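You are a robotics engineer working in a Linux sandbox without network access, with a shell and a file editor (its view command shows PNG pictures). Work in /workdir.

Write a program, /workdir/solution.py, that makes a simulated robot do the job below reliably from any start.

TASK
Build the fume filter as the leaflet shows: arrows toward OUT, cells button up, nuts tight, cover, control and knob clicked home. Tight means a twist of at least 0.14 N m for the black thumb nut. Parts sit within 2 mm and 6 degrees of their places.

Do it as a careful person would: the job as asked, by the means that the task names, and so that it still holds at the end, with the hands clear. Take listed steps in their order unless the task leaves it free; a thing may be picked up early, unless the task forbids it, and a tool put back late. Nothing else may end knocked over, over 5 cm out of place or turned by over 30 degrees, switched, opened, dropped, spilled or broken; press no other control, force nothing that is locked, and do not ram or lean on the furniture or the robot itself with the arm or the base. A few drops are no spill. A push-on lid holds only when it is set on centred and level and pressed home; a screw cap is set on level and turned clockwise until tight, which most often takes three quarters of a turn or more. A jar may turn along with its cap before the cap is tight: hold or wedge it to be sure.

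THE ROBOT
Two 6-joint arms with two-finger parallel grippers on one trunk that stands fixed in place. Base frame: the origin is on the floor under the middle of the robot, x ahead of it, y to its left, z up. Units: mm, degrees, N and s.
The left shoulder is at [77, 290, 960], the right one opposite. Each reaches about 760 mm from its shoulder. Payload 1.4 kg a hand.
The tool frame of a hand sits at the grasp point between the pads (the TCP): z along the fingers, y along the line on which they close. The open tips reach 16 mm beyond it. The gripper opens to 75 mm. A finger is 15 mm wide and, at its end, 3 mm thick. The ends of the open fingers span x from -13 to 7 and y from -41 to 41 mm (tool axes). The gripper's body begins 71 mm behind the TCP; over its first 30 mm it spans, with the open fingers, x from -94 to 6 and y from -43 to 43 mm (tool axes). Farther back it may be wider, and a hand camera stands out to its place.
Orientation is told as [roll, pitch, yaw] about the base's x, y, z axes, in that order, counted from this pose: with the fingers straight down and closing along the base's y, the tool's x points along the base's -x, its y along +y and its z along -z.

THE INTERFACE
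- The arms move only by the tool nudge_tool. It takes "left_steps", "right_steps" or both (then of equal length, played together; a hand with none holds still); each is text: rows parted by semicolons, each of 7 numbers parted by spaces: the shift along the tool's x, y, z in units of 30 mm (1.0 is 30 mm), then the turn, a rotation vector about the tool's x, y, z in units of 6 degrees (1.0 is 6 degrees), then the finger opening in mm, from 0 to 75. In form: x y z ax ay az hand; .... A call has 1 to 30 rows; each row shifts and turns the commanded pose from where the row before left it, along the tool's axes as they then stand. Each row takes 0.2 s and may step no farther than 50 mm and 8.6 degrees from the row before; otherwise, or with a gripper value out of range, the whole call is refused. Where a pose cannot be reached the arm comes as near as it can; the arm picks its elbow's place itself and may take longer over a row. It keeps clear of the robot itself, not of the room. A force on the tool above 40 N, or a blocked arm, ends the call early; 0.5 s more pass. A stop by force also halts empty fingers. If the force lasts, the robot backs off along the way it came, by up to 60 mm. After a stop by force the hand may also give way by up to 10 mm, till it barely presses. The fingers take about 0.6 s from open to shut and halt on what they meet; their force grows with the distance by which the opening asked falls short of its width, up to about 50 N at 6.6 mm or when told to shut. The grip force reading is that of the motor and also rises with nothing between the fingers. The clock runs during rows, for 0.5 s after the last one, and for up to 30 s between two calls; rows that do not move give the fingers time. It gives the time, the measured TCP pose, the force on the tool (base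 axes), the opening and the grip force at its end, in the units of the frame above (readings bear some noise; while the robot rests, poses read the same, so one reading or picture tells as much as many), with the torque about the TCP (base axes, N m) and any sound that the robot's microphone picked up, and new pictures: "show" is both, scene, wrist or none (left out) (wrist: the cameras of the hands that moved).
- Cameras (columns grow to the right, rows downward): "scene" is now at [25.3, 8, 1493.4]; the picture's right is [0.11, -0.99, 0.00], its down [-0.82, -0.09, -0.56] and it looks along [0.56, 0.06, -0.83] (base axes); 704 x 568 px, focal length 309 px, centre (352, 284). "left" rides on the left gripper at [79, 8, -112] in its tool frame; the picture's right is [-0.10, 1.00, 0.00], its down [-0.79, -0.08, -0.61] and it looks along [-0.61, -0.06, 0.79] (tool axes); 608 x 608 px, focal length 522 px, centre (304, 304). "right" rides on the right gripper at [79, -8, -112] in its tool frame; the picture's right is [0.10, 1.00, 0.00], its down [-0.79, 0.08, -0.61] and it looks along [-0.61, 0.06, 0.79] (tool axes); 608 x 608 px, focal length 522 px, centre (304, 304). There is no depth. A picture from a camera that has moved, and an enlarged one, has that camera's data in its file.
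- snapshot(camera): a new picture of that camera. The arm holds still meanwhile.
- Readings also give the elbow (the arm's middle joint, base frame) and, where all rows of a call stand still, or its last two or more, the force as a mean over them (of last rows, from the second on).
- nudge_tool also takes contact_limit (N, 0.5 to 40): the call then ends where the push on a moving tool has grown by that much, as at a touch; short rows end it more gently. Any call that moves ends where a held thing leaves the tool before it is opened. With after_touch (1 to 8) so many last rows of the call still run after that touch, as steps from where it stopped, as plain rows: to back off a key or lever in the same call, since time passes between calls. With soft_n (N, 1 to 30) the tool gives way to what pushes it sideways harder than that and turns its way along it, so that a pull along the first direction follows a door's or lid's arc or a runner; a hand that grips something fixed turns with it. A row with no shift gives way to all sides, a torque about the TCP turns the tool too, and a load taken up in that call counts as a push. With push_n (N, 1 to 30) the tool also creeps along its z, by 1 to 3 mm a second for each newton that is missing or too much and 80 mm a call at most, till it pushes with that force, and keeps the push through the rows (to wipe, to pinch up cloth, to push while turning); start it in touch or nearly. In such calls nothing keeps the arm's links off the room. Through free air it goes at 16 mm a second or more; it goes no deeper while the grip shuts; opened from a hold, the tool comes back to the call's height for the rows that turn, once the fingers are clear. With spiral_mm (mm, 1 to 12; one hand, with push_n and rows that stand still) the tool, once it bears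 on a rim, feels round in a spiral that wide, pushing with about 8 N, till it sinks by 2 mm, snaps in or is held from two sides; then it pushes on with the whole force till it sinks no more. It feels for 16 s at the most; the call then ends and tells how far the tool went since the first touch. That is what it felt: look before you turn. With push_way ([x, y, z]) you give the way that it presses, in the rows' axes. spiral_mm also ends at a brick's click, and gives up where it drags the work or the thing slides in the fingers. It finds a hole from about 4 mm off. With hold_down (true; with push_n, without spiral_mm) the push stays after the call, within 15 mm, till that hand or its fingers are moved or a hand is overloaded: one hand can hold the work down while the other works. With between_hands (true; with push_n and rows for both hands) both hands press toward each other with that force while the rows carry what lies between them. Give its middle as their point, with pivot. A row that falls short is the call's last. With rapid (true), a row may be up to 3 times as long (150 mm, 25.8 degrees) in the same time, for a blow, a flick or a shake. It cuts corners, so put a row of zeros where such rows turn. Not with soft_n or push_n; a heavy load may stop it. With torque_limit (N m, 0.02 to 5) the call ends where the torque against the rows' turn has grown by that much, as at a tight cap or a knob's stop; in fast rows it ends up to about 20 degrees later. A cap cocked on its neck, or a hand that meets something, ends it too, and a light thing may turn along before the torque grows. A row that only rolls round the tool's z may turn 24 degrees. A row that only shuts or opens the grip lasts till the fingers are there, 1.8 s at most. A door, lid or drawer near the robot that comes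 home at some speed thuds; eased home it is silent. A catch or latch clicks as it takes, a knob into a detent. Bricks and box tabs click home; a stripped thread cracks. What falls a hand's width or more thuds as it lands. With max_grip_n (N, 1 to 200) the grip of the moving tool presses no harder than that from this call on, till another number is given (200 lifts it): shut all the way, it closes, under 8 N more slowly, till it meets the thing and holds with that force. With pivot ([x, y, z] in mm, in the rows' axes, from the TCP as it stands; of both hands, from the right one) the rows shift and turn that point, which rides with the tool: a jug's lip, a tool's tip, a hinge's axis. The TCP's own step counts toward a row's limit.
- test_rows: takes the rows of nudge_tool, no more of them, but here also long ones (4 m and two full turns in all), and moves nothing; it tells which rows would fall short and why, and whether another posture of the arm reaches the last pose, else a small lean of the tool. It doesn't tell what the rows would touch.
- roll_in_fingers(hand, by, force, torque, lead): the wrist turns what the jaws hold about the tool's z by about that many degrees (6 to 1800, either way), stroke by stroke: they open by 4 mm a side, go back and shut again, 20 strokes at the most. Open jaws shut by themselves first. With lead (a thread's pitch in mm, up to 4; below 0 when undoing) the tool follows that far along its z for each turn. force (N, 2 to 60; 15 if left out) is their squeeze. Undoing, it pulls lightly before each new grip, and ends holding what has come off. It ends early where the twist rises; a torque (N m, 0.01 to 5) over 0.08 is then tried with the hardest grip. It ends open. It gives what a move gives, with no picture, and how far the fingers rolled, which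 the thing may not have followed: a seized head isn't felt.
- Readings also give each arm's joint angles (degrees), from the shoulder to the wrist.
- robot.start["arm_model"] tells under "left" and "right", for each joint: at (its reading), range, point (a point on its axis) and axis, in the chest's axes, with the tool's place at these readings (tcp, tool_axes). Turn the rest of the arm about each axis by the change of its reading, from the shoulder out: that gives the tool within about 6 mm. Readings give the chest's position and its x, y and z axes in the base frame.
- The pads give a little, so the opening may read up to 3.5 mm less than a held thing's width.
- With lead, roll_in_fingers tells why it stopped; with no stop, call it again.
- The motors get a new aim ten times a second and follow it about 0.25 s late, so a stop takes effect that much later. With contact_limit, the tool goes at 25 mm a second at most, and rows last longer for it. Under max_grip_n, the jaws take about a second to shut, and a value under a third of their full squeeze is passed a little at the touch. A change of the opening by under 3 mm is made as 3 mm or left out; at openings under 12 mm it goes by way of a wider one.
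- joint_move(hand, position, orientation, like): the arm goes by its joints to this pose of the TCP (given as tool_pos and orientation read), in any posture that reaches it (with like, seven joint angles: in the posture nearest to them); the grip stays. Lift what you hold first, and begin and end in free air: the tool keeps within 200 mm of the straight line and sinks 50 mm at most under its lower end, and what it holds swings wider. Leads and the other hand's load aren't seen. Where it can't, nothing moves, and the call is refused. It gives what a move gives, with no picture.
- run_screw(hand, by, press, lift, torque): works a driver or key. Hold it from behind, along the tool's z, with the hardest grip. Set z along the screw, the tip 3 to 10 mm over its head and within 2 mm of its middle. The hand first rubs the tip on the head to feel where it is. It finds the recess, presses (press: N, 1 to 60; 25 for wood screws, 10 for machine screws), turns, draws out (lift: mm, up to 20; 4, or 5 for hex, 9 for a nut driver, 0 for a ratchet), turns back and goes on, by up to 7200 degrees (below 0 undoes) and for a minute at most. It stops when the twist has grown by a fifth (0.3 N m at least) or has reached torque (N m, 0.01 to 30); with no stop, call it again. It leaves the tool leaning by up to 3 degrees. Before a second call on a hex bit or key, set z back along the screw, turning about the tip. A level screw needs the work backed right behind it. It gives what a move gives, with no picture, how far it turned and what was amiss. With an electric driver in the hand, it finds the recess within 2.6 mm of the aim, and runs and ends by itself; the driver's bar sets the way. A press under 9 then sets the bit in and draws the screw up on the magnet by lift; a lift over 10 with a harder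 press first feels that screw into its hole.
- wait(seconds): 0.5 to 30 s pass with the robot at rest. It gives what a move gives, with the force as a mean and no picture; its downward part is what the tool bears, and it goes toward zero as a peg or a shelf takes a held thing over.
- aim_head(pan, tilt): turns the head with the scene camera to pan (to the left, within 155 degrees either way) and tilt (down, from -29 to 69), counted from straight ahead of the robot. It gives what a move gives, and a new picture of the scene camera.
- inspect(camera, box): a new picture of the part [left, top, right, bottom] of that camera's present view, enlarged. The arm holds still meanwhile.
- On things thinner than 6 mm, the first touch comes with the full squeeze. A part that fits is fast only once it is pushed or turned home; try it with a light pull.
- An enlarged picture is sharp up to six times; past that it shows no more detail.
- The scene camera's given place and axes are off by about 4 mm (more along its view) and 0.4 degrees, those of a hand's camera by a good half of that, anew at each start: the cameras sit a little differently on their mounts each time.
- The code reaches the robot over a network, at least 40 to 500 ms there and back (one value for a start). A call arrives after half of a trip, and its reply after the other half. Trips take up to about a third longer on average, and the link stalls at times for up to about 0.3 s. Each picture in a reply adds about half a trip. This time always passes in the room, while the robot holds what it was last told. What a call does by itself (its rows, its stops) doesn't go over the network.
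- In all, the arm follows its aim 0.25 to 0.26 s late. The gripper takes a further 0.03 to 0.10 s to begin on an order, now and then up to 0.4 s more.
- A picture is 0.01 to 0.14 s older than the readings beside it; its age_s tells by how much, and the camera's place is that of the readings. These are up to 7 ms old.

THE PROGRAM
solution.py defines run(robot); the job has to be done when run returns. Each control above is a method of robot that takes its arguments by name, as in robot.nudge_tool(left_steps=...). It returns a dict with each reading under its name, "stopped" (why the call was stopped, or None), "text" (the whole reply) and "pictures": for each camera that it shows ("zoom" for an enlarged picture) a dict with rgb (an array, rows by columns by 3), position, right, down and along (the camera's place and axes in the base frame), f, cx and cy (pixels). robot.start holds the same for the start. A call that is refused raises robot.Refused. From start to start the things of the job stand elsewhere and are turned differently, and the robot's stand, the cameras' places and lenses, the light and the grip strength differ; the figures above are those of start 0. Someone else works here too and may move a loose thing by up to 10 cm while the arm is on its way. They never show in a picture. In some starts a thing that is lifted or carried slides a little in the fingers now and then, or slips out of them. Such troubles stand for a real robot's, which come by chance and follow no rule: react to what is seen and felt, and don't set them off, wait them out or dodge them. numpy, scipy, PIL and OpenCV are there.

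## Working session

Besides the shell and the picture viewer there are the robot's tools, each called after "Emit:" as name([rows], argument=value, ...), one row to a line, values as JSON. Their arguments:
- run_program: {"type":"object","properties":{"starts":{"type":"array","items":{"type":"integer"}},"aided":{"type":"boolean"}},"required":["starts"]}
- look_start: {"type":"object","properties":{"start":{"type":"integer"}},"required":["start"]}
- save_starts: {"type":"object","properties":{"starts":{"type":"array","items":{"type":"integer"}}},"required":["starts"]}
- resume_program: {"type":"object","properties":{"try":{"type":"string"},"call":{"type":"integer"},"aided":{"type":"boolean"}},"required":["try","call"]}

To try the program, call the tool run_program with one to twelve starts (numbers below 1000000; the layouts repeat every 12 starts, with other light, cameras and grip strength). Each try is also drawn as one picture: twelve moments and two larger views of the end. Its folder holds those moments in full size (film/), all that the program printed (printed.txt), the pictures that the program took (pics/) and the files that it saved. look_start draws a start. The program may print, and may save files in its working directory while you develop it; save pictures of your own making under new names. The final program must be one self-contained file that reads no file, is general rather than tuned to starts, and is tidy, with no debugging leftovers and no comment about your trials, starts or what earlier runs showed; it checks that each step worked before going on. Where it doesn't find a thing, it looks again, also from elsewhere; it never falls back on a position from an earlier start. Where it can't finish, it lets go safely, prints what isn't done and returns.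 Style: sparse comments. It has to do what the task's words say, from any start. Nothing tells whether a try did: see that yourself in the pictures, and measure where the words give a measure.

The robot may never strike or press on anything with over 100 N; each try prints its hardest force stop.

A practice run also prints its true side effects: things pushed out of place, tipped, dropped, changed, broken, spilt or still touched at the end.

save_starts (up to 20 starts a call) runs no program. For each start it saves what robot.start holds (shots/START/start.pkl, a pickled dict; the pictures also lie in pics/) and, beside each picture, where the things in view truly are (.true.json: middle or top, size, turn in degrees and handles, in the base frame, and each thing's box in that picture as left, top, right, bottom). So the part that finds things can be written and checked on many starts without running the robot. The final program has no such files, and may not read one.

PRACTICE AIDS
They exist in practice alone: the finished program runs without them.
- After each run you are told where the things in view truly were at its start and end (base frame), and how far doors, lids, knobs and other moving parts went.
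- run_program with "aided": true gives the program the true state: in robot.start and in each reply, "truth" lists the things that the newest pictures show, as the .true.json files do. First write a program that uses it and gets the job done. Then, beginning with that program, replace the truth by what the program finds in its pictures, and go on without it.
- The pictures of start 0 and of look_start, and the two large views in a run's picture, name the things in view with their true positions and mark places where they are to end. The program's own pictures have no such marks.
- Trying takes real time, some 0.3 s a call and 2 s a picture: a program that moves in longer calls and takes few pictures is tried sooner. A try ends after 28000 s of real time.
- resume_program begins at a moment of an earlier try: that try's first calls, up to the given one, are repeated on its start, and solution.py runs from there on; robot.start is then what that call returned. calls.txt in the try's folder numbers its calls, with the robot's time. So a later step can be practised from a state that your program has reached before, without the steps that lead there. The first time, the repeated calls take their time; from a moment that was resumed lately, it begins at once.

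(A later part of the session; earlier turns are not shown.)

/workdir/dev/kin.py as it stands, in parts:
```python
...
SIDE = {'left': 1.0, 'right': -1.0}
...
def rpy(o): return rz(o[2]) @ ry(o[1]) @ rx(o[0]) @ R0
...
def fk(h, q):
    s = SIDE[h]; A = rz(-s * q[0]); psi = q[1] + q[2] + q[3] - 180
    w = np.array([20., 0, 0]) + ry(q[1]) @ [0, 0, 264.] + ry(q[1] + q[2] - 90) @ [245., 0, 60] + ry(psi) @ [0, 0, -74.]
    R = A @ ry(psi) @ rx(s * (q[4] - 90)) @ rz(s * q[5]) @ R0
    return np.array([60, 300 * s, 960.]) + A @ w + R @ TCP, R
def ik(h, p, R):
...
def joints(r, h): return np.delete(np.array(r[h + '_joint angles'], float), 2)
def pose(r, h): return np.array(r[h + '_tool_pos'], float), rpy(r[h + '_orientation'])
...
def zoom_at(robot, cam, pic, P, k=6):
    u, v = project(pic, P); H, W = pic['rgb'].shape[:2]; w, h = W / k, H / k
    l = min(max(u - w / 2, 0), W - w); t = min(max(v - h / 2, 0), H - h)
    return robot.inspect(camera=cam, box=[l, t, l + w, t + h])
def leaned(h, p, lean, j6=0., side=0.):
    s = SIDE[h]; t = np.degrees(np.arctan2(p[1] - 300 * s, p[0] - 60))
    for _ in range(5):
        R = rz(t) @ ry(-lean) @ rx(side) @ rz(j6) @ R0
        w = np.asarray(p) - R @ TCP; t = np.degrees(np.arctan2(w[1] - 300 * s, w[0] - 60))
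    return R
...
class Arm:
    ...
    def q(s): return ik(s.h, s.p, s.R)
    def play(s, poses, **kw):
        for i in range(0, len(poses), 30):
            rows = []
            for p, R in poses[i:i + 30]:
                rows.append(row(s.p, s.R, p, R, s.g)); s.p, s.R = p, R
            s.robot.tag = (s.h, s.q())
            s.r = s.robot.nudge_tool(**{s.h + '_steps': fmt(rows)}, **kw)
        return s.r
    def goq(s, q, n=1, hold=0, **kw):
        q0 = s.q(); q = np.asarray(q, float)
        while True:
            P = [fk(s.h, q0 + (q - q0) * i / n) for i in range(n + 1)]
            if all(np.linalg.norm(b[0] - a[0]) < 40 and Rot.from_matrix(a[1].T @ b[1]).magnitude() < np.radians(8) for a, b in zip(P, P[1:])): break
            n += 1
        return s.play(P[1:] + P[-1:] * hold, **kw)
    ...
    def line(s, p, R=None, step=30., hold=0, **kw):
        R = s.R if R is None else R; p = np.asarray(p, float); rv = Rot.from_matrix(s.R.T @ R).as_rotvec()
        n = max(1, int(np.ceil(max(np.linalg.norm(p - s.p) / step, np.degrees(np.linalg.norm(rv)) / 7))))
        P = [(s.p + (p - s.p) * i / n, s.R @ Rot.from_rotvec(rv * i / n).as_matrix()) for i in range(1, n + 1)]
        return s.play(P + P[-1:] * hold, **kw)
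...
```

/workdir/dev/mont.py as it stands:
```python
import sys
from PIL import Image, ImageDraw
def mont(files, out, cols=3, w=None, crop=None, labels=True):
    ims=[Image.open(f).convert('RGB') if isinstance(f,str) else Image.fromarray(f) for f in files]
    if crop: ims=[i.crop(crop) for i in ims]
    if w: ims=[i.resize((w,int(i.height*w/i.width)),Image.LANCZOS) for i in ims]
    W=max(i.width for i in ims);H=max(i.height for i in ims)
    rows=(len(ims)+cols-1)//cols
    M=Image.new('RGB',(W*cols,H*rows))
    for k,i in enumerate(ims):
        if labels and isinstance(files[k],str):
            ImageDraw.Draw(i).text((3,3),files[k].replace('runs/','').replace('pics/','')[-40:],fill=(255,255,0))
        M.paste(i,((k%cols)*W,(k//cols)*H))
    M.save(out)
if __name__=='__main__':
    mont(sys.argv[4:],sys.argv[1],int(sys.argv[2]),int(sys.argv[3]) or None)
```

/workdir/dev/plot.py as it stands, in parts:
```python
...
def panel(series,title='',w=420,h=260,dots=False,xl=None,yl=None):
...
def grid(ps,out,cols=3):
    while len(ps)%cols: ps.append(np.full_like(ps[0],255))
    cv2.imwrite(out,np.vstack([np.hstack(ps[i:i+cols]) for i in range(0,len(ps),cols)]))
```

View /tmp/m.png

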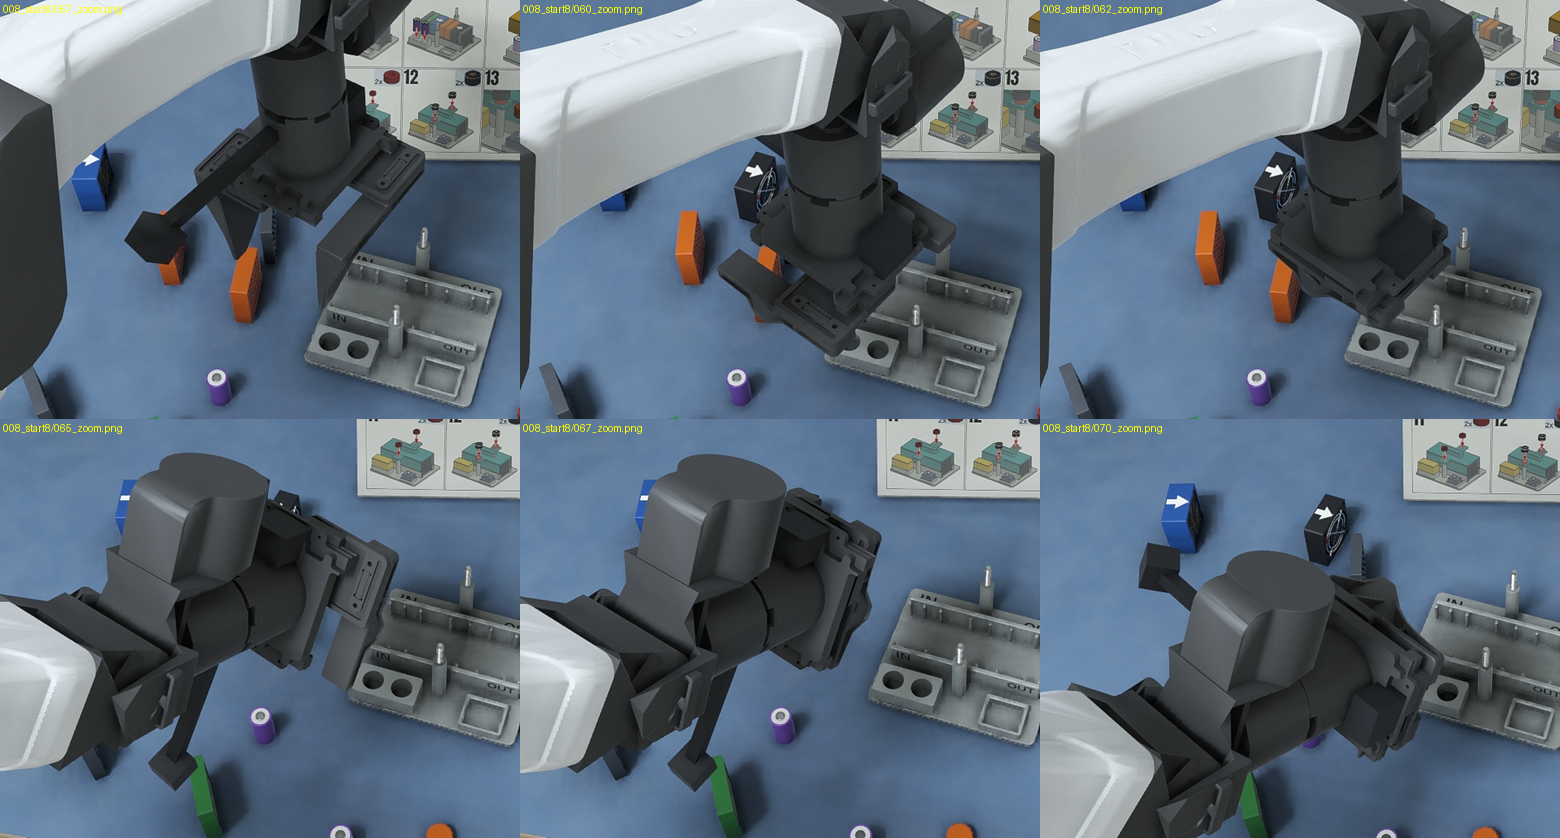

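View /tmp/m2.png

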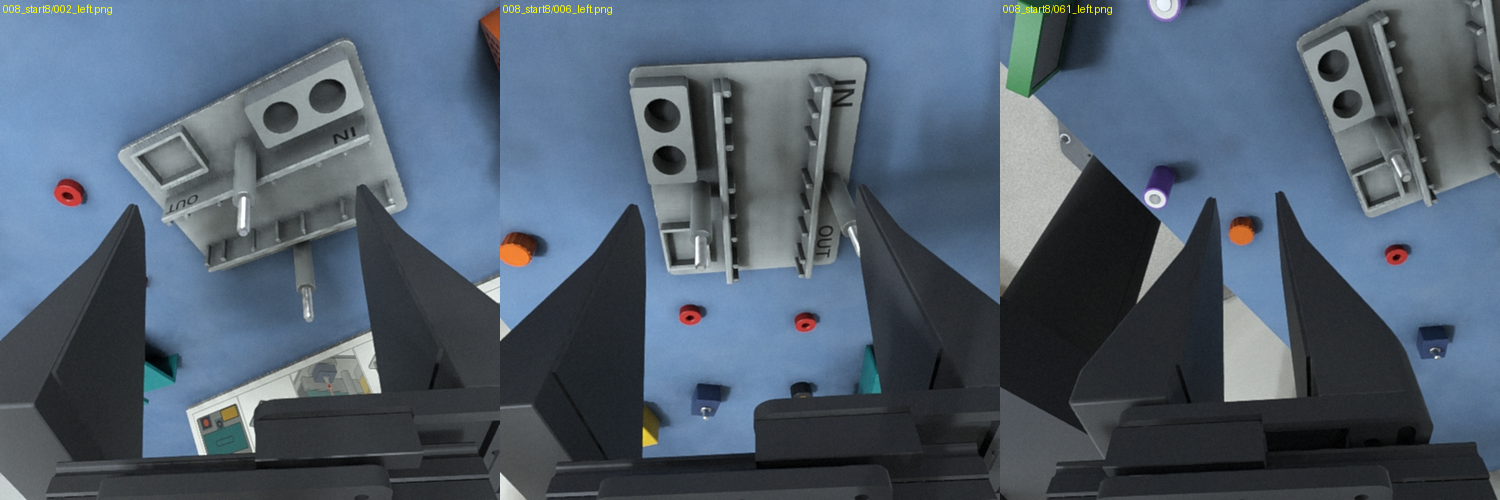

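```bash
cd /workdir; cat > /tmp/p.py <<'E'
import sys; sys.path.insert(0,'dev')
from kin import *; from plot import *
L=pickle.load(open('runs/006_start0/log.pkl','rb'))
L=[x for x in L if x[3] and x[3][0]=='left'][2:]
ps=[]
for j in range(6):
    S=L[24*j:24*j+24]
    c=np.array([x[3][1][j] for x in S]); m=np.array([ik('left',*pose(x[2],'left'))[j] for x in S]); c0=c[-1]
    ps.append(panel([(range(24),c-c0),(range(24),m-c0)],'J%d'%(j+1)))
grid(ps,'/tmp/m.png')
print(L[3][2]['text']); print({k:v for k,v in L[3][2].items() if k!='text'})
E
python /tmp/p.py
```

```text
time_s: 10.3
left_tool_pos: [391.6, 51.1, 883.6]
left_orientation: [0.3, 0.1, -91.0]
left_wrist_force: [-2.0, 1.8, -1.3]
left_mean force: [-1.78, 2.32, -0.07]
left_ft_torque: [0.0, 0.01, 0.05]
left_opening: 75.0
left_gripper_force: 0.0
left_joint angles: [41.6, 40.6, 0.0, 71.5, 67.8, 90.3, -49.4]
left_elbow: [203.0, 172.0, 1160.2]
right_tool_pos: [299.0, -483.4, 967.3]
right_orientation: [-0.5, -0.8, -30.5]
right_wrist_force: [0.2, 0.4, 1.1]
right_mean force: [-0.37, 0.27, 1.77]
right_ft_torque: [0.0, 0.06, -0.08]
right_opening: 75.0
right_gripper_force: 0.1
right_joint angles: [-36.4, 15.2, 0.0, 90.1, 73.9, 90.5, -5.9]
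right_elbow: [132.1, -352.9, 1215.0]
left joints allow a turn about the tool's z of: [60.0, -170.0]
chest position: [0.1, 0.2, 960.0]
chest axes: [[1.0, 0.0, 0.0], [0.0, 1.0, 0.0], [0.0, 0.0, 1.0]]
head pan, tilt: [6.4, 56.0]
{'stopped': None, 'time_s': 10.3, 'left_tool_pos': [391.6, 51.1, 883.6], 'left_orientation': [0.3, 0.1, -91.0], 'left_wrist_force': [-2.0, 1.8, -1.3], 'left_mean force': [-1.78, 2.32, -0.07], 'left_ft_torque': [0.0, 0.01, 0.05], 'left_opening': 75.0, 'left_gripper_force': 0.0, 'left_joint angles': [41.6, 40.6, 0.0, 71.5, 67.8, 90.3, -49.4], 'left_elbow': [203.0, 172.0, 1160.2], 'right_tool_pos': [299.0, -483.4, 967.3], 'right_orientation': [-0.5, -0.8, -30.5], 'right_wrist_force': [0.2, 0.4, 1.1], 'right_mean force': [-0.37, 0.27, 1.77], 'right_ft_torque': [0.0, 0.06, -0.08], 'right_opening': 75.0, 'right_gripper_force': 0.1, 'right_joint angles': [-36.4, 15.2, 0.0, 90.1, 73.9, 90.5, -5.9], 'right_elbow': [132.1, -352.9, 1215.0], "left joints allow a turn about the tool's z of": [60.0, -170.0], 'chest position': [0.1, 0.2, 960.0], 'chest axes': [[1.0, 0.0, 0.0], [0.0, 1.0, 0.0], [0.0, 0.0, 1.0]], 'head pan, tilt': [6.4, 56.0], 'pictures': {}}
```

View /tmp/m.png

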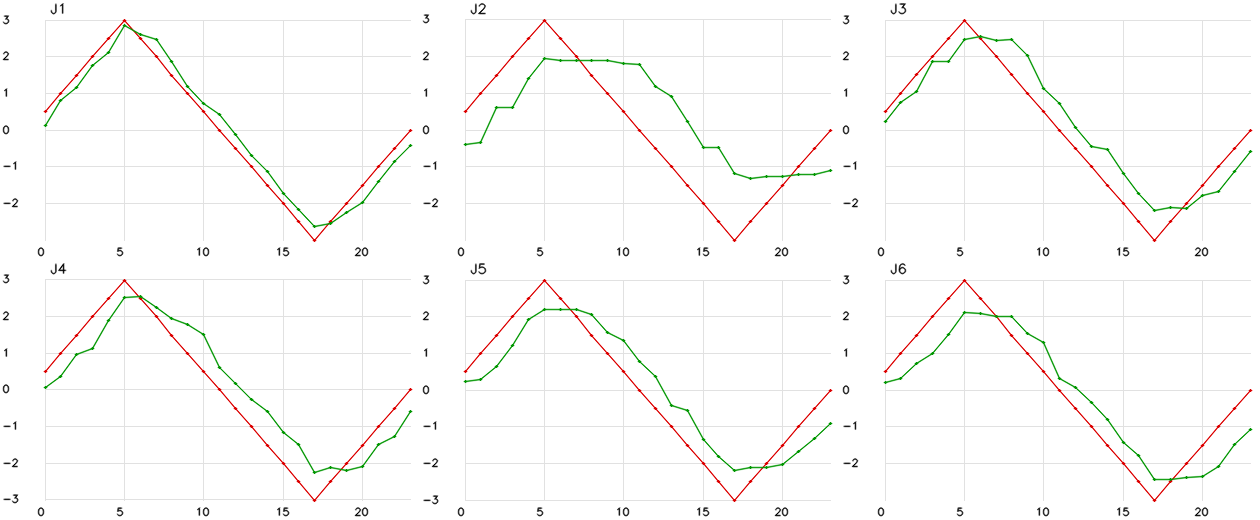

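```bash
cd /workdir; cat dev/kin.py > solution.py; cat >> solution.py <<'E'
def go(robot):
    L, Rr = Arm(robot,'left'), Arm(robot,'right')
    Rr.go([280,-330,960], rpy([0,0,-10]))
    p0=np.array([400,60,850.]); R=rpy([0,0,0]); L.go(p0+[0,0,30],R)
    rng=np.random.default_rng(0); res={}
    for n in (1,3,8,16):
        res[n]=[]
        for t in range(12):
            p=p0+rng.normal(0,3,3); Rt=rpy(rng.normal(0,1,3))
            up=ik('left',p+[0,0,30],Rt); off=np.array([2,-3,-3*0,3,3,3.])
            P=[fk('left',up+off*a) for a in (.5,1,1,.5,0,0,0)]
            P+=[(p+[0,0,30*(1-i/n)],Rt) for i in range(1,n+1)]+[(p,Rt)]*2
            r=L.play(P); a=pose(r,'left')
            r=L.play([(p,Rt)]*3)
            res[n].append((ik('left',p,Rt),a,pose(r,'left'),p))
    pickle.dump(res,open('res.pkl','wb'))
E
cat > /tmp/a.py <<'E'
import sys; sys.path.insert(0,'dev')
from kin import *
np.set_printoptions(precision=2,suppress=True,linewidth=200)
res=pickle.load(open(sys.argv[1]+'/res.pkl','rb'))
for k,v in res.items():
    e=np.array([ik('left',*x[1])-x[0] for x in v]); e2=np.array([ik('left',*x[2])-ik('left',*x[1]) for x in v]); d=np.array([x[1][0]-x[3] for x in v])
    print(k,'mean',e.mean(0),'std',e.std(0),'creep',e2.mean(0),'xyz',d.mean(0),d.std(0))
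E
```

```text
(no output)
```

Emit:
run_program(starts=[0])

```text
start 0: the program crashed; ended at 116 s after 57 calls; force stops 0; side effects: none; picture: runs/010_start0/film.png
truly, at the start (base frame, mm): filter base middle [560.0, -7.0, 780.0], turned -68.0 degrees; filter grille middle [443.0, 383.0, 765.0], turned -81.0 degrees; dust filter middle [397.0, 202.0, 765.0], turned -67.0 degrees; pleated filter middle [569.0, 238.0, 765.0], turned -84.0 degrees; carbon cartridge middle [483.0, 264.0, 765.0], turned -98.0 degrees; carbon cartridge middle [561.0, 144.0, 765.0], turned -89.0 degrees; filter fan middle [566.0, 301.0, 765.0], turned -94.0 degrees; filter grille middle [691.0, 122.0, 765.0], turned -123.0 degrees; filter hood middle [627.0, -223.0, 764.0], turned -95.0 degrees; damper ring middle [512.0, -137.0, 744.0], turned -92.0 degrees; battery cell middle [508.0, 199.0, 758.0], turned -125.0 degrees; damper ring middle [515.0, -175.0, 744.0], turned -91.0 degrees; battery cell middle [376.0, 69.0, 758.0], turned -62.0 degrees; black thumb nut middle [442.0, -256.0, 747.0], turned -81.0 degrees; black thumb nut middle [557.0, -337.0, 747.0], turned -113.0 degrees; cell cover middle [431.0, -197.0, 752.0], turned -59.0 degrees
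truly, at the end (base frame, mm): filter base middle [560.0, -7.0, 780.0], turned -68.0 degrees; dust filter middle [397.0, 202.0, 765.0], turned -67.0 degrees; pleated filter middle [569.0, 238.0, 765.0], turned -84.0 degrees; carbon cartridge middle [483.0, 264.0, 765.0], turned -98.0 degrees; carbon cartridge middle [561.0, 144.0, 765.0], turned -89.0 degrees; filter grille middle [691.0, 122.0, 765.0], turned -123.0 degrees; filter hood middle [627.0, -223.0, 764.0], turned -95.0 degrees; damper ring middle [512.0, -137.0, 744.0], turned -92.0 degrees; battery cell middle [508.0, 199.0, 758.0], turned -125.0 degrees; damper ring middle [515.0, -175.0, 744.0], turned -91.0 degrees; battery cell middle [376.0, 69.0, 758.0], turned -62.0 degrees; black thumb nut middle [442.0, -256.0, 747.0], turned -81.0 degrees; black thumb nut middle [557.0, -337.0, 747.0], turned -113.0 degrees; cell cover middle [431.0, -197.0, 752.0], turned -59.0 degrees; speed control middle [411.0, -72.0, 755.0], turned -115.0 degrees; speed knob middle [485.0, -211.0, 747.0], turned -81.0 degrees
Traceback (most recent call last):
  File "solution.py", line 85, in run
    try: go(robot)
         ~~^^^^^^^
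  File "solution.py", line 99, in go
    r=L.play(P); a=pose(r,'left')
  File "solution.py", line 63, in play
    s.r = s.robot.nudge_tool(**{s.h + '_steps': fmt(rows)}, **kw)
          ~~~~~~~~~~~~~~~~~~^^^^^^^^^^^^^^^^^^^^^^^^^^^^^^^^^^^^^
  File "solution.py", line 50, in call
    r = f(**kw); s.log.append((name, kw, r, s.tag)); return r
Refused: row 1 steps farther than a row can; nothing moved
```

```bash
cd /workdir; python - <<'E'
s=open('dev/kin.py').read()
s=s.replace("""    def play(s, poses, **kw):
""","""    def play(s, poses, **kw):
        out = []; p0, Q0 = s.p, s.R
        for p, R in poses:
            rv = Rot.from_matrix(Q0.T @ R).as_rotvec(); n = int(max(np.linalg.norm(p - p0) / 48, np.degrees(np.linalg.norm(rv)) / 8.3)) + 1
            out += [(p0 + (p - p0) * i / n, Q0 @ Rot.from_rotvec(rv * i / n).as_matrix()) for i in range(1, n + 1)]; p0, Q0 = p, R
        poses = out
""")
open('dev/kin.py','w').write(s)
t=open('solution.py').read()
open('solution.py','w').write(s+t[t.index('def go(robot)'):])
E
```

```text
(no output)
```

Emit:
run_program(starts=[0], aided=true)

```text
start 0: the program ran to its end; ended at 246 s after 98 calls; force stops 0; side effects: none; picture: runs/011_start0/film.png
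truly, at the start (base frame, mm): filter base middle [560.0, -7.0, 780.0], turned -68.0 degrees; filter grille middle [443.0, 383.0, 765.0], turned -81.0 degrees; dust filter middle [397.0, 202.0, 765.0], turned -67.0 degrees; pleated filter middle [569.0, 238.0, 765.0], turned -84.0 degrees; carbon cartridge middle [483.0, 264.0, 765.0], turned -98.0 degrees; carbon cartridge middle [561.0, 144.0, 765.0], turned -89.0 degrees; filter fan middle [566.0, 301.0, 765.0], turned -94.0 degrees; filter grille middle [691.0, 122.0, 765.0], turned -123.0 degrees; filter hood middle [627.0, -223.0, 764.0], turned -95.0 degrees; damper ring middle [512.0, -137.0, 744.0], turned -92.0 degrees; battery cell middle [508.0, 199.0, 758.0], turned -125.0 degrees; damper ring middle [515.0, -175.0, 744.0], turned -91.0 degrees; battery cell middle [376.0, 69.0, 758.0], turned -62.0 degrees; black thumb nut middle [442.0, -256.0, 747.0], turned -81.0 degrees; black thumb nut middle [557.0, -337.0, 747.0], turned -113.0 degrees; cell cover middle [431.0, -197.0, 752.0], turned -59.0 degrees
truly, at the end (base frame, mm): filter base middle [560.0, -7.0, 780.0], turned -68.0 degrees; dust filter middle [397.0, 202.0, 765.0], turned -67.0 degrees; pleated filter middle [569.0, 238.0, 765.0], turned -84.0 degrees; carbon cartridge middle [483.0, 264.0, 765.0], turned -98.0 degrees; carbon cartridge middle [561.0, 144.0, 765.0], turned -89.0 degrees; filter grille middle [691.0, 122.0, 765.0], turned -123.0 degrees; filter hood middle [627.0, -223.0, 764.0], turned -95.0 degrees; damper ring middle [512.0, -137.0, 744.0], turned -92.0 degrees; battery cell middle [508.0, 199.0, 758.0], turned -125.0 degrees; damper ring middle [515.0, -175.0, 744.0], turned -91.0 degrees; battery cell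 middle [376.0, 69.0, 758.0], turned -62.0 degrees; black thumb nut middle [442.0, -256.0, 747.0], turned -81.0 degrees; black thumb nut middle [557.0, -337.0, 747.0], turned -113.0 degrees; cell cover middle [431.0, -197.0, 752.0], turned -59.0 degrees; speed control middle [411.0, -72.0, 755.0], turned -115.0 degrees; speed knob middle [485.0, -211.0, 747.0], turned -81.0 degrees
```

```bash
cd /workdir; python /tmp/a.py $(ls -d runs/* | tail -1)
```

```text
1 mean [ 0.4  -0.84 -0.57  0.62  0.7   0.55] std [0.07 0.24 0.38 0.27 0.08 0.09] creep [-0.01  0.    0.02 -0.05  0.01  0.01] xyz [ 0.97 -2.05  7.98] [0.62 0.53 0.95]
3 mean [ 0.39 -1.04 -0.85  0.74  0.69  0.6 ] std [0.11 0.19 0.34 0.25 0.05 0.11] creep [-0.01  0.02 -0.    0.    0.   -0.  ] xyz [ 2.14 -2.76 10.53] [0.62 0.75 0.5 ]
8 mean [ 0.4  -1.26 -0.89  0.84  0.65  0.68] std [0.07 0.13 0.32 0.27 0.08 0.08] creep [-0.01  0.03 -0.01  0.01 -0.    0.01] xyz [ 2.16 -3.12 12.28] [0.67 0.37 0.77]
16 mean [ 0.5  -0.9  -1.32  0.9   0.72  0.69] std [0.08 0.37 0.45 0.22 0.09 0.1 ] creep [-0.01  0.01  0.03 -0.02 -0.01 -0.01] xyz [ 2.96 -4.25 11.45] [1.21 0.97 1.2 ]
```

```bash
cd /workdir; cat > /tmp/b.py <<'E'
import sys; sys.path.insert(0,'dev')
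from kin import *
np.set_printoptions(precision=2,suppress=True,linewidth=200)
L=pickle.load(open('runs/011_start0/log.pkl','rb'))[3:]
for x in L[24:24+28]:
    q=x[3][1]; r=x[2]; p,R=pose(r,'left'); pc,Rc=fk('left',q)
    print(q[1:4], joints(r,'left')-q, ik('left',p,R)-q, p-pc, 'reach' in r['text'])
E
python /tmp/b.py
```

```text
[44.2  71.7  62.83] [ 0.45 -1.1  -0.8   0.67  0.76  0.71] [ 0.47 -1.17 -0.7   0.61  0.74  0.61] [ 1.69 -3.05 10.83] False
[44.2  71.7  62.83] [ 0.45 -1.1  -0.8   0.67  0.76  0.61] [ 0.47 -1.03 -0.91  0.82  0.76  0.61] [ 1.69 -2.95 10.73] False
[43.72 73.73 61.91] [ 0.29 -0.92 -1.13  0.89  0.66  0.48] [ 0.27 -0.87 -1.13  0.88  0.71  0.55] [ 3.15 -2.21 10.43] False
[43.72 73.73 61.91] [ 0.19 -0.82 -1.13  0.89  0.66  0.48] [ 0.26 -0.88 -1.09  0.85  0.71  0.53] [ 3.15 -2.11 10.33] False
[43.82 73.22 63.07] [ 0.32 -1.22 -0.62  0.53  0.81  0.53] [ 0.29 -1.21 -0.65  0.49  0.72  0.49] [ 2.83 -2.19 10.76] False
[43.82 73.22 63.07] [ 0.32 -1.22 -0.62  0.53  0.81  0.53] [ 0.28 -1.22 -0.61  0.46  0.72  0.48] [ 2.83 -2.09 10.66] False
[44.08 73.65 62.09] [ 0.21 -0.78 -1.15  1.01  0.56  0.38] [ 0.2  -0.81 -1.16  1.02  0.65  0.36] [ 2.96 -1.52 10.2 ] False
[44.08 73.65 62.09] [ 0.21 -0.78 -1.15  1.01  0.56  0.38] [ 0.19 -0.81 -1.11  0.97  0.65  0.35] [ 2.96 -1.42 10.  ] False
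[45.22 72.33 62.12] [ 0.35 -0.82 -1.43  1.28  0.65  0.65] [ 0.37 -0.79 -1.42  1.18  0.66  0.57] [ 2.72 -3.04 11.12] False
[45.22 72.33 62.12] [ 0.35 -0.82 -1.43  1.18  0.65  0.65] [ 0.36 -0.66 -1.61  1.38  0.69  0.66] [ 2.72 -2.94 11.02] False
[43.81 73.04 61.86] [ 0.42 -1.41 -0.44  0.64  0.69  0.7 ] [ 0.46 -1.32 -0.57  0.66  0.68  0.72] [ 1.19 -2.98 11.38] False
[43.81 73.04 61.86] [ 0.42 -1.41 -0.44  0.54  0.69  0.7 ] [ 0.45 -1.3  -0.55  0.62  0.68  0.7 ] [ 1.29 -2.88 11.18] False
[43.6  74.53 61.87] [ 0.53 -0.9  -0.93  0.73  0.77  0.63] [ 0.51 -0.92 -0.97  0.78  0.72  0.6 ] [ 1.95 -3.56 10.04] False
[43.6  74.53 61.87] [ 0.53 -0.9  -0.93  0.73  0.77  0.63] [ 0.5  -0.93 -0.93  0.75  0.72  0.59] [ 1.95 -3.46  9.94] False
[46.71 67.83 66.57] [ 0.23 -1.11 -0.53  0.63  0.66  0.57] [ 0.24 -1.14 -0.53  0.62  0.66  0.58] [ 1.72 -1.32 10.04] False
[46.71 67.83 66.57] [ 0.23 -1.11 -0.53  0.63  0.66  0.57] [ 0.24 -1.14 -0.51  0.6   0.66  0.58] [ 1.72 -1.32  9.94] False
[44.42 72.62 62.11] [ 0.49 -0.92 -1.32  1.09  0.66  0.65] [ 0.47 -0.84 -1.36  1.12  0.69  0.72] [ 2.34 -3.63 11.27] False
[44.42 72.62 62.11] [ 0.49 -0.92 -1.22  1.09  0.66  0.65] [ 0.45 -0.82 -1.34  1.08  0.69  0.7 ] [ 2.44 -3.53 11.07] False
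[42.66 75.99 59.92] [ 0.53 -1.26 -0.49  0.48  0.81  0.76] [ 0.49 -1.3  -0.38  0.43  0.76  0.8 ] [ 1.37 -3.08 10.31] False
[42.66 75.99 59.92] [ 0.43 -1.26 -0.49  0.48  0.81  0.76] [ 0.48 -1.31 -0.35  0.4   0.76  0.78] [ 1.37 -2.98 10.21] False
[46.58 69.17 65.99] [ 0.44 -0.98 -0.87  0.61  0.58  0.7 ] [ 0.46 -0.93 -0.91  0.67  0.58  0.72] [ 1.92 -3.67  9.94] False
[46.58 69.17 65.99] [ 0.44 -0.98 -0.77  0.61  0.58  0.7 ] [ 0.45 -0.94 -0.85  0.62  0.58  0.71] [ 1.92 -3.57  9.74] False
[43.59 73.98 62.97] [ 0.39 -1.19 -0.48  0.43  0.64  0.5 ] [ 0.44 -1.23 -0.48  0.41  0.69  0.55] [ 1.8  -2.89 10.08] False
[43.59 73.98 62.97] [ 0.39 -1.19 -0.48  0.43  0.64  0.5 ] [ 0.43 -1.23 -0.43  0.36  0.69  0.54] [ 1.8  -2.79  9.88] False
[44.85 73.13 61.28] [ 0.4  -1.15 -0.93  0.62  0.55  0.63] [ 0.39 -1.18 -0.87  0.65  0.6   0.68] [ 2.74 -3.52 11.6 ] False
[44.85 73.13 61.28] [ 0.4  -1.15 -0.83  0.62  0.55  0.63] [ 0.38 -1.21 -0.79  0.6   0.6   0.68] [ 2.64 -3.42 11.5 ] False
[44.87 72.49 62.36] [ 0.4  -1.07 -0.89  0.74  0.73  0.78] [ 0.4  -1.1  -0.89  0.74  0.65  0.78] [ 2.27 -3.25 11.05] False
[44.87 72.49 62.36] [ 0.4  -1.07 -0.89  0.74  0.73  0.78] [ 0.4  -1.12 -0.81  0.7   0.65  0.77] [ 2.17 -3.15 10.95] False
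```

```bash
cd /workdir
cat dev/kin.py > solution.py; cat >> solution.py <<'E'
def go(robot):
    A = {h:Arm(robot,h) for h in SIDE}
    park=lambda h:A[h].go(*{'left':([300,480,960],rpy([0,0,30])),'right':([280,-330,960],rpy([0,0,-10]))}[h])
    def view(h,B,j6,lean,dist,zmin,k=3):
        a=A[h];B=np.array(B,float)
        for l in range(lean,60,3):
            R=leaned(h,B,l,j6); look=R@np.array([-0.61,0,0.79]); p=B-look*dist-R@np.array([79,0,-112.])
            if p[2]<zmin: p=p-look*(zmin-p[2])/-look[2]
            q=ik(h,p,R)
            if q is not None and q[3]<84 and q[2]>28: break
        r=a.goq(q,hold=2,show='wrist'); zoom_at(robot,h,r['pictures'][h],B,k)
    park('left')
    for B,k in (((411,-72,755),4),((431,-197,752),3),((442,-256,747),5),((485,-211,747),5),((512,-137,744),5)):
        for j6,lean in ((0,15),(70,-15),(-70,0)): view('right',B,j6,lean,170,815,k)
    for j6,lean in ((0,15),(70,0),(-70,0),(0,35),(110,0)): view('right',(627,-223,764),j6,lean,200,830,1.5)
    A['right'].line(A['right'].p+[-60,0,60]); park('right')
    for B,k in (((376,69,760),4),((397,202,765),2.5),((443,383,765),2.5),((483,264,765),2.5),((569,238,765),2.5),((566,301,765),2.5)):
        for j6,lean in ((0,15),(70,0),(-70,0)): view('left',B,j6,lean,190,835,k)
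E
```

```text
(no output)
```

Emit:
run_program(starts=[0], aided=true)

```text
start 0: the program ran to its end; ended at 157 s after 79 calls; force stops 0; side effects: none; picture: runs/012_start0/film.png
truly, at the start (base frame, mm): filter base middle [560.0, -7.0, 780.0], turned -68.0 degrees; filter grille middle [443.0, 383.0, 765.0], turned -81.0 degrees; dust filter middle [397.0, 202.0, 765.0], turned -67.0 degrees; pleated filter middle [569.0, 238.0, 765.0], turned -84.0 degrees; carbon cartridge middle [483.0, 264.0, 765.0], turned -98.0 degrees; carbon cartridge middle [561.0, 144.0, 765.0], turned -89.0 degrees; filter fan middle [566.0, 301.0, 765.0], turned -94.0 degrees; filter grille middle [691.0, 122.0, 765.0], turned -123.0 degrees; filter hood middle [627.0, -223.0, 764.0], turned -95.0 degrees; damper ring middle [512.0, -137.0, 744.0], turned -92.0 degrees; battery cell middle [508.0, 199.0, 758.0], turned -125.0 degrees; damper ring middle [515.0, -175.0, 744.0], turned -91.0 degrees; battery cell middle [376.0, 69.0, 758.0], turned -62.0 degrees; black thumb nut middle [442.0, -256.0, 747.0], turned -81.0 degrees; black thumb nut middle [557.0, -337.0, 747.0], turned -113.0 degrees; cell cover middle [431.0, -197.0, 752.0], turned -59.0 degrees
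truly, at the end (base frame, mm): filter base middle [560.0, -7.0, 780.0], turned -68.0 degrees; filter grille middle [443.0, 383.0, 765.0], turned -81.0 degrees; dust filter middle [397.0, 202.0, 765.0], turned -67.0 degrees; pleated filter middle [569.0, 238.0, 765.0], turned -84.0 degrees; carbon cartridge middle [483.0, 264.0, 765.0], turned -98.0 degrees; carbon cartridge middle [561.0, 144.0, 765.0], turned -89.0 degrees; filter fan middle [566.0, 301.0, 765.0], turned -94.0 degrees; filter grille middle [691.0, 122.0, 765.0], turned -123.0 degrees; filter hood middle [627.0, -223.0, 764.0], turned -95.0 degrees; damper ring middle [512.0, -137.0, 744.0], turned -92.0 degrees; battery cell middle [508.0, 199.0, 758.0], turned -125.0 degrees; damper ring middle [569.0, -237.0, 744.0], turned -86.0 degrees; battery cell middle [376.0, 69.0, 758.0], turned -62.0 degrees; black thumb nut middle [442.0, -256.0, 747.0], turned -81.0 degrees; black thumb nut middle [557.0, -337.0, 747.0], turned -113.0 degrees; cell cover middle [431.0, -197.0, 752.0], turned -59.0 degrees
```

```bash
cd /workdir; d=$(ls -d runs/* | tail -1); z=($d/pics/*zoom.png); echo ${#z[@]}; python dev/mont.py /tmp/m.png 5 330 ${z[@]:0:20};  python dev/mont.py /tmp/m2.png 6 280 ${z[@]:20:18}
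```

```text
38
```

View /tmp/m.png

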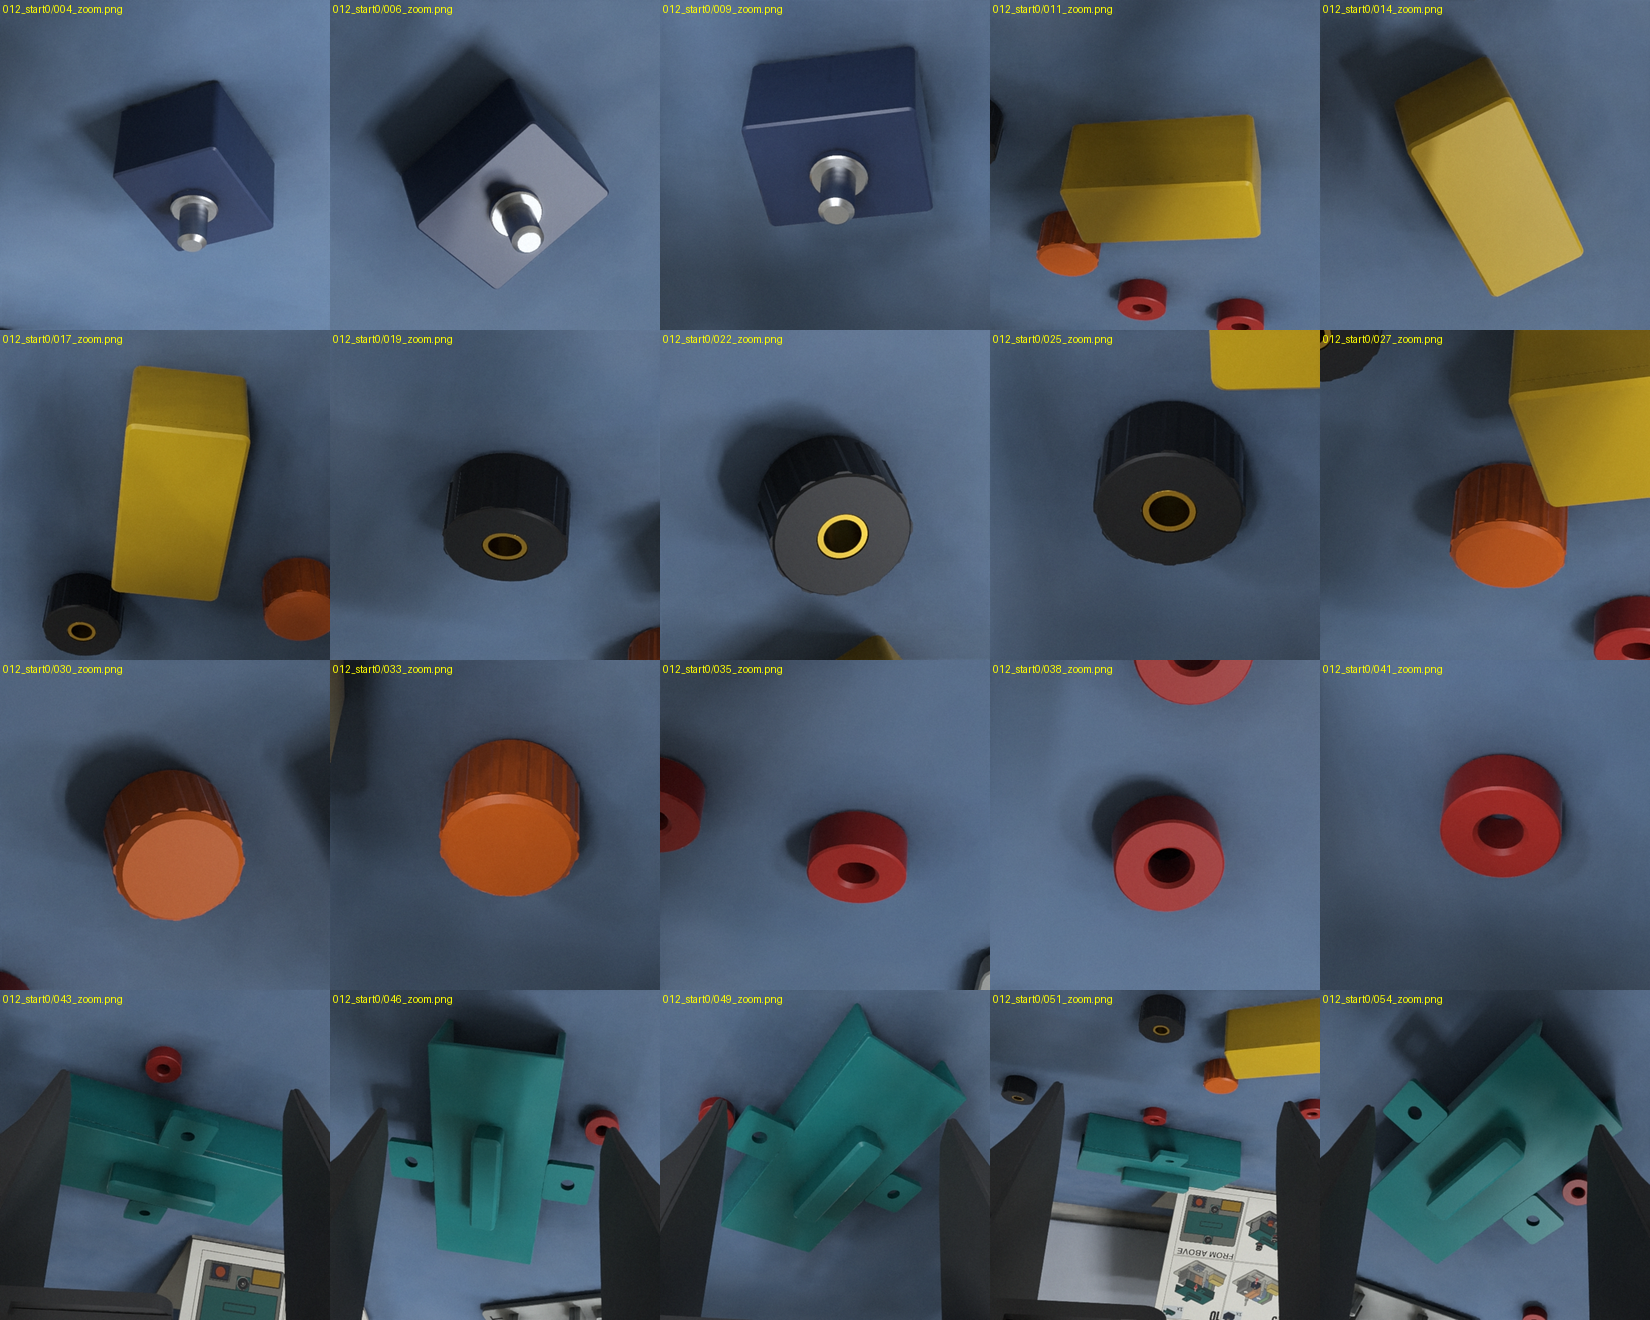

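View /tmp/m2.png

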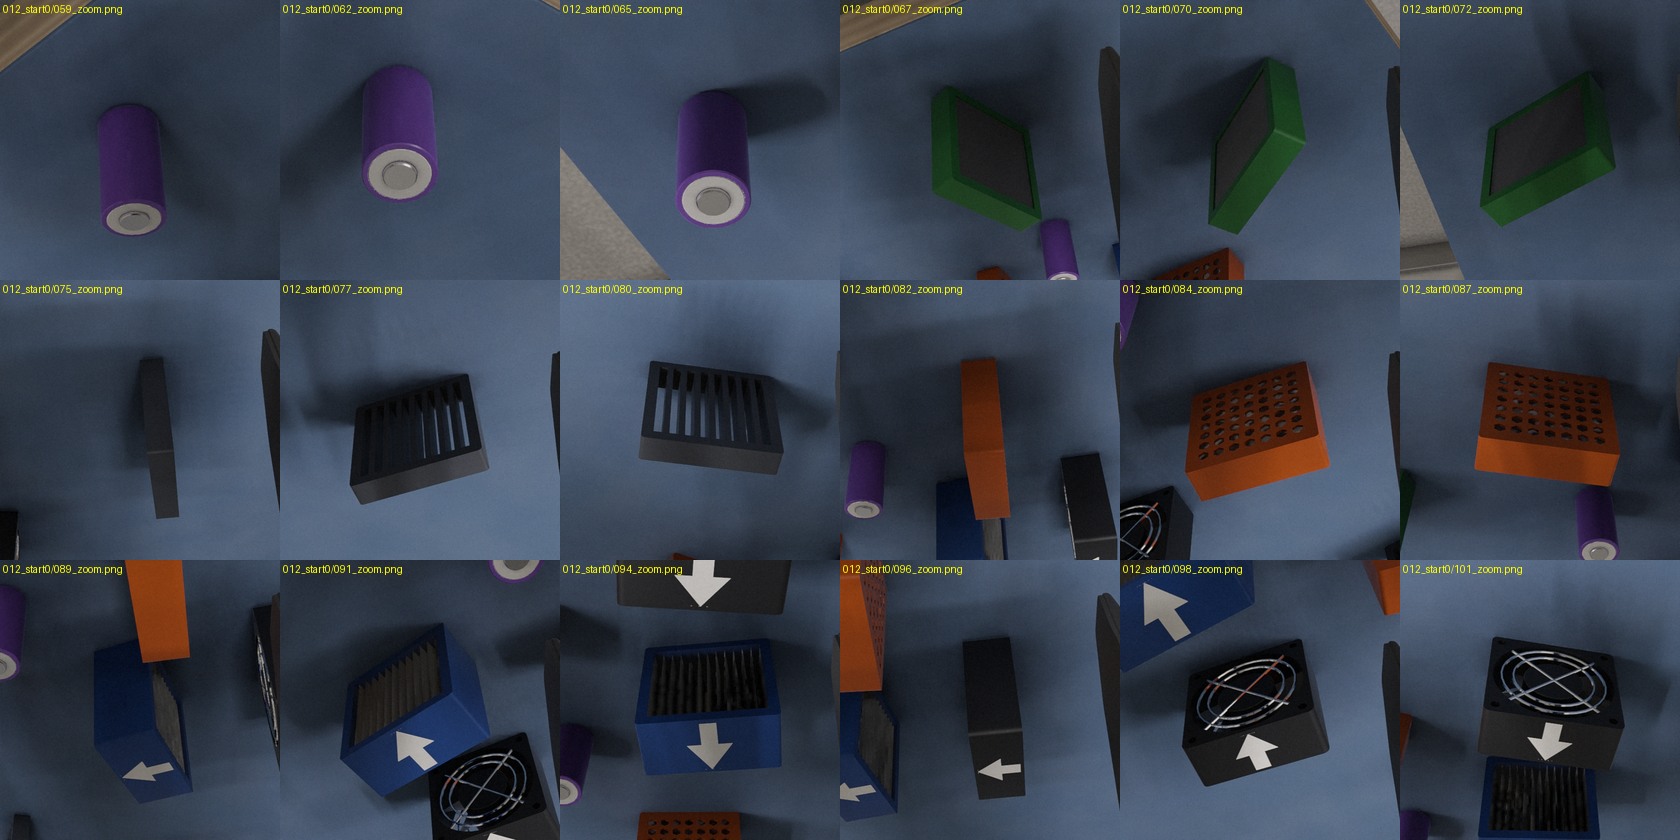

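```bash
cd /workdir; python dev/mont.py /tmp/m.png 3 620 $(for i in 0 1 2 3 4 5 6 7 8 9 10 11; do ls runs/004_start$i/pics/*scene.png | tail -1; done); python - <<'E'
import sys; sys.path.insert(0,'dev')
from mont import mont
import glob
mont([sorted(glob.glob(f'runs/004_start{i}/pics/*scene.png'))[-1] for i in range(12)],'/tmp/m.png',3,620,crop=(110,170,590,400))
E
```

```text
(no output)
```

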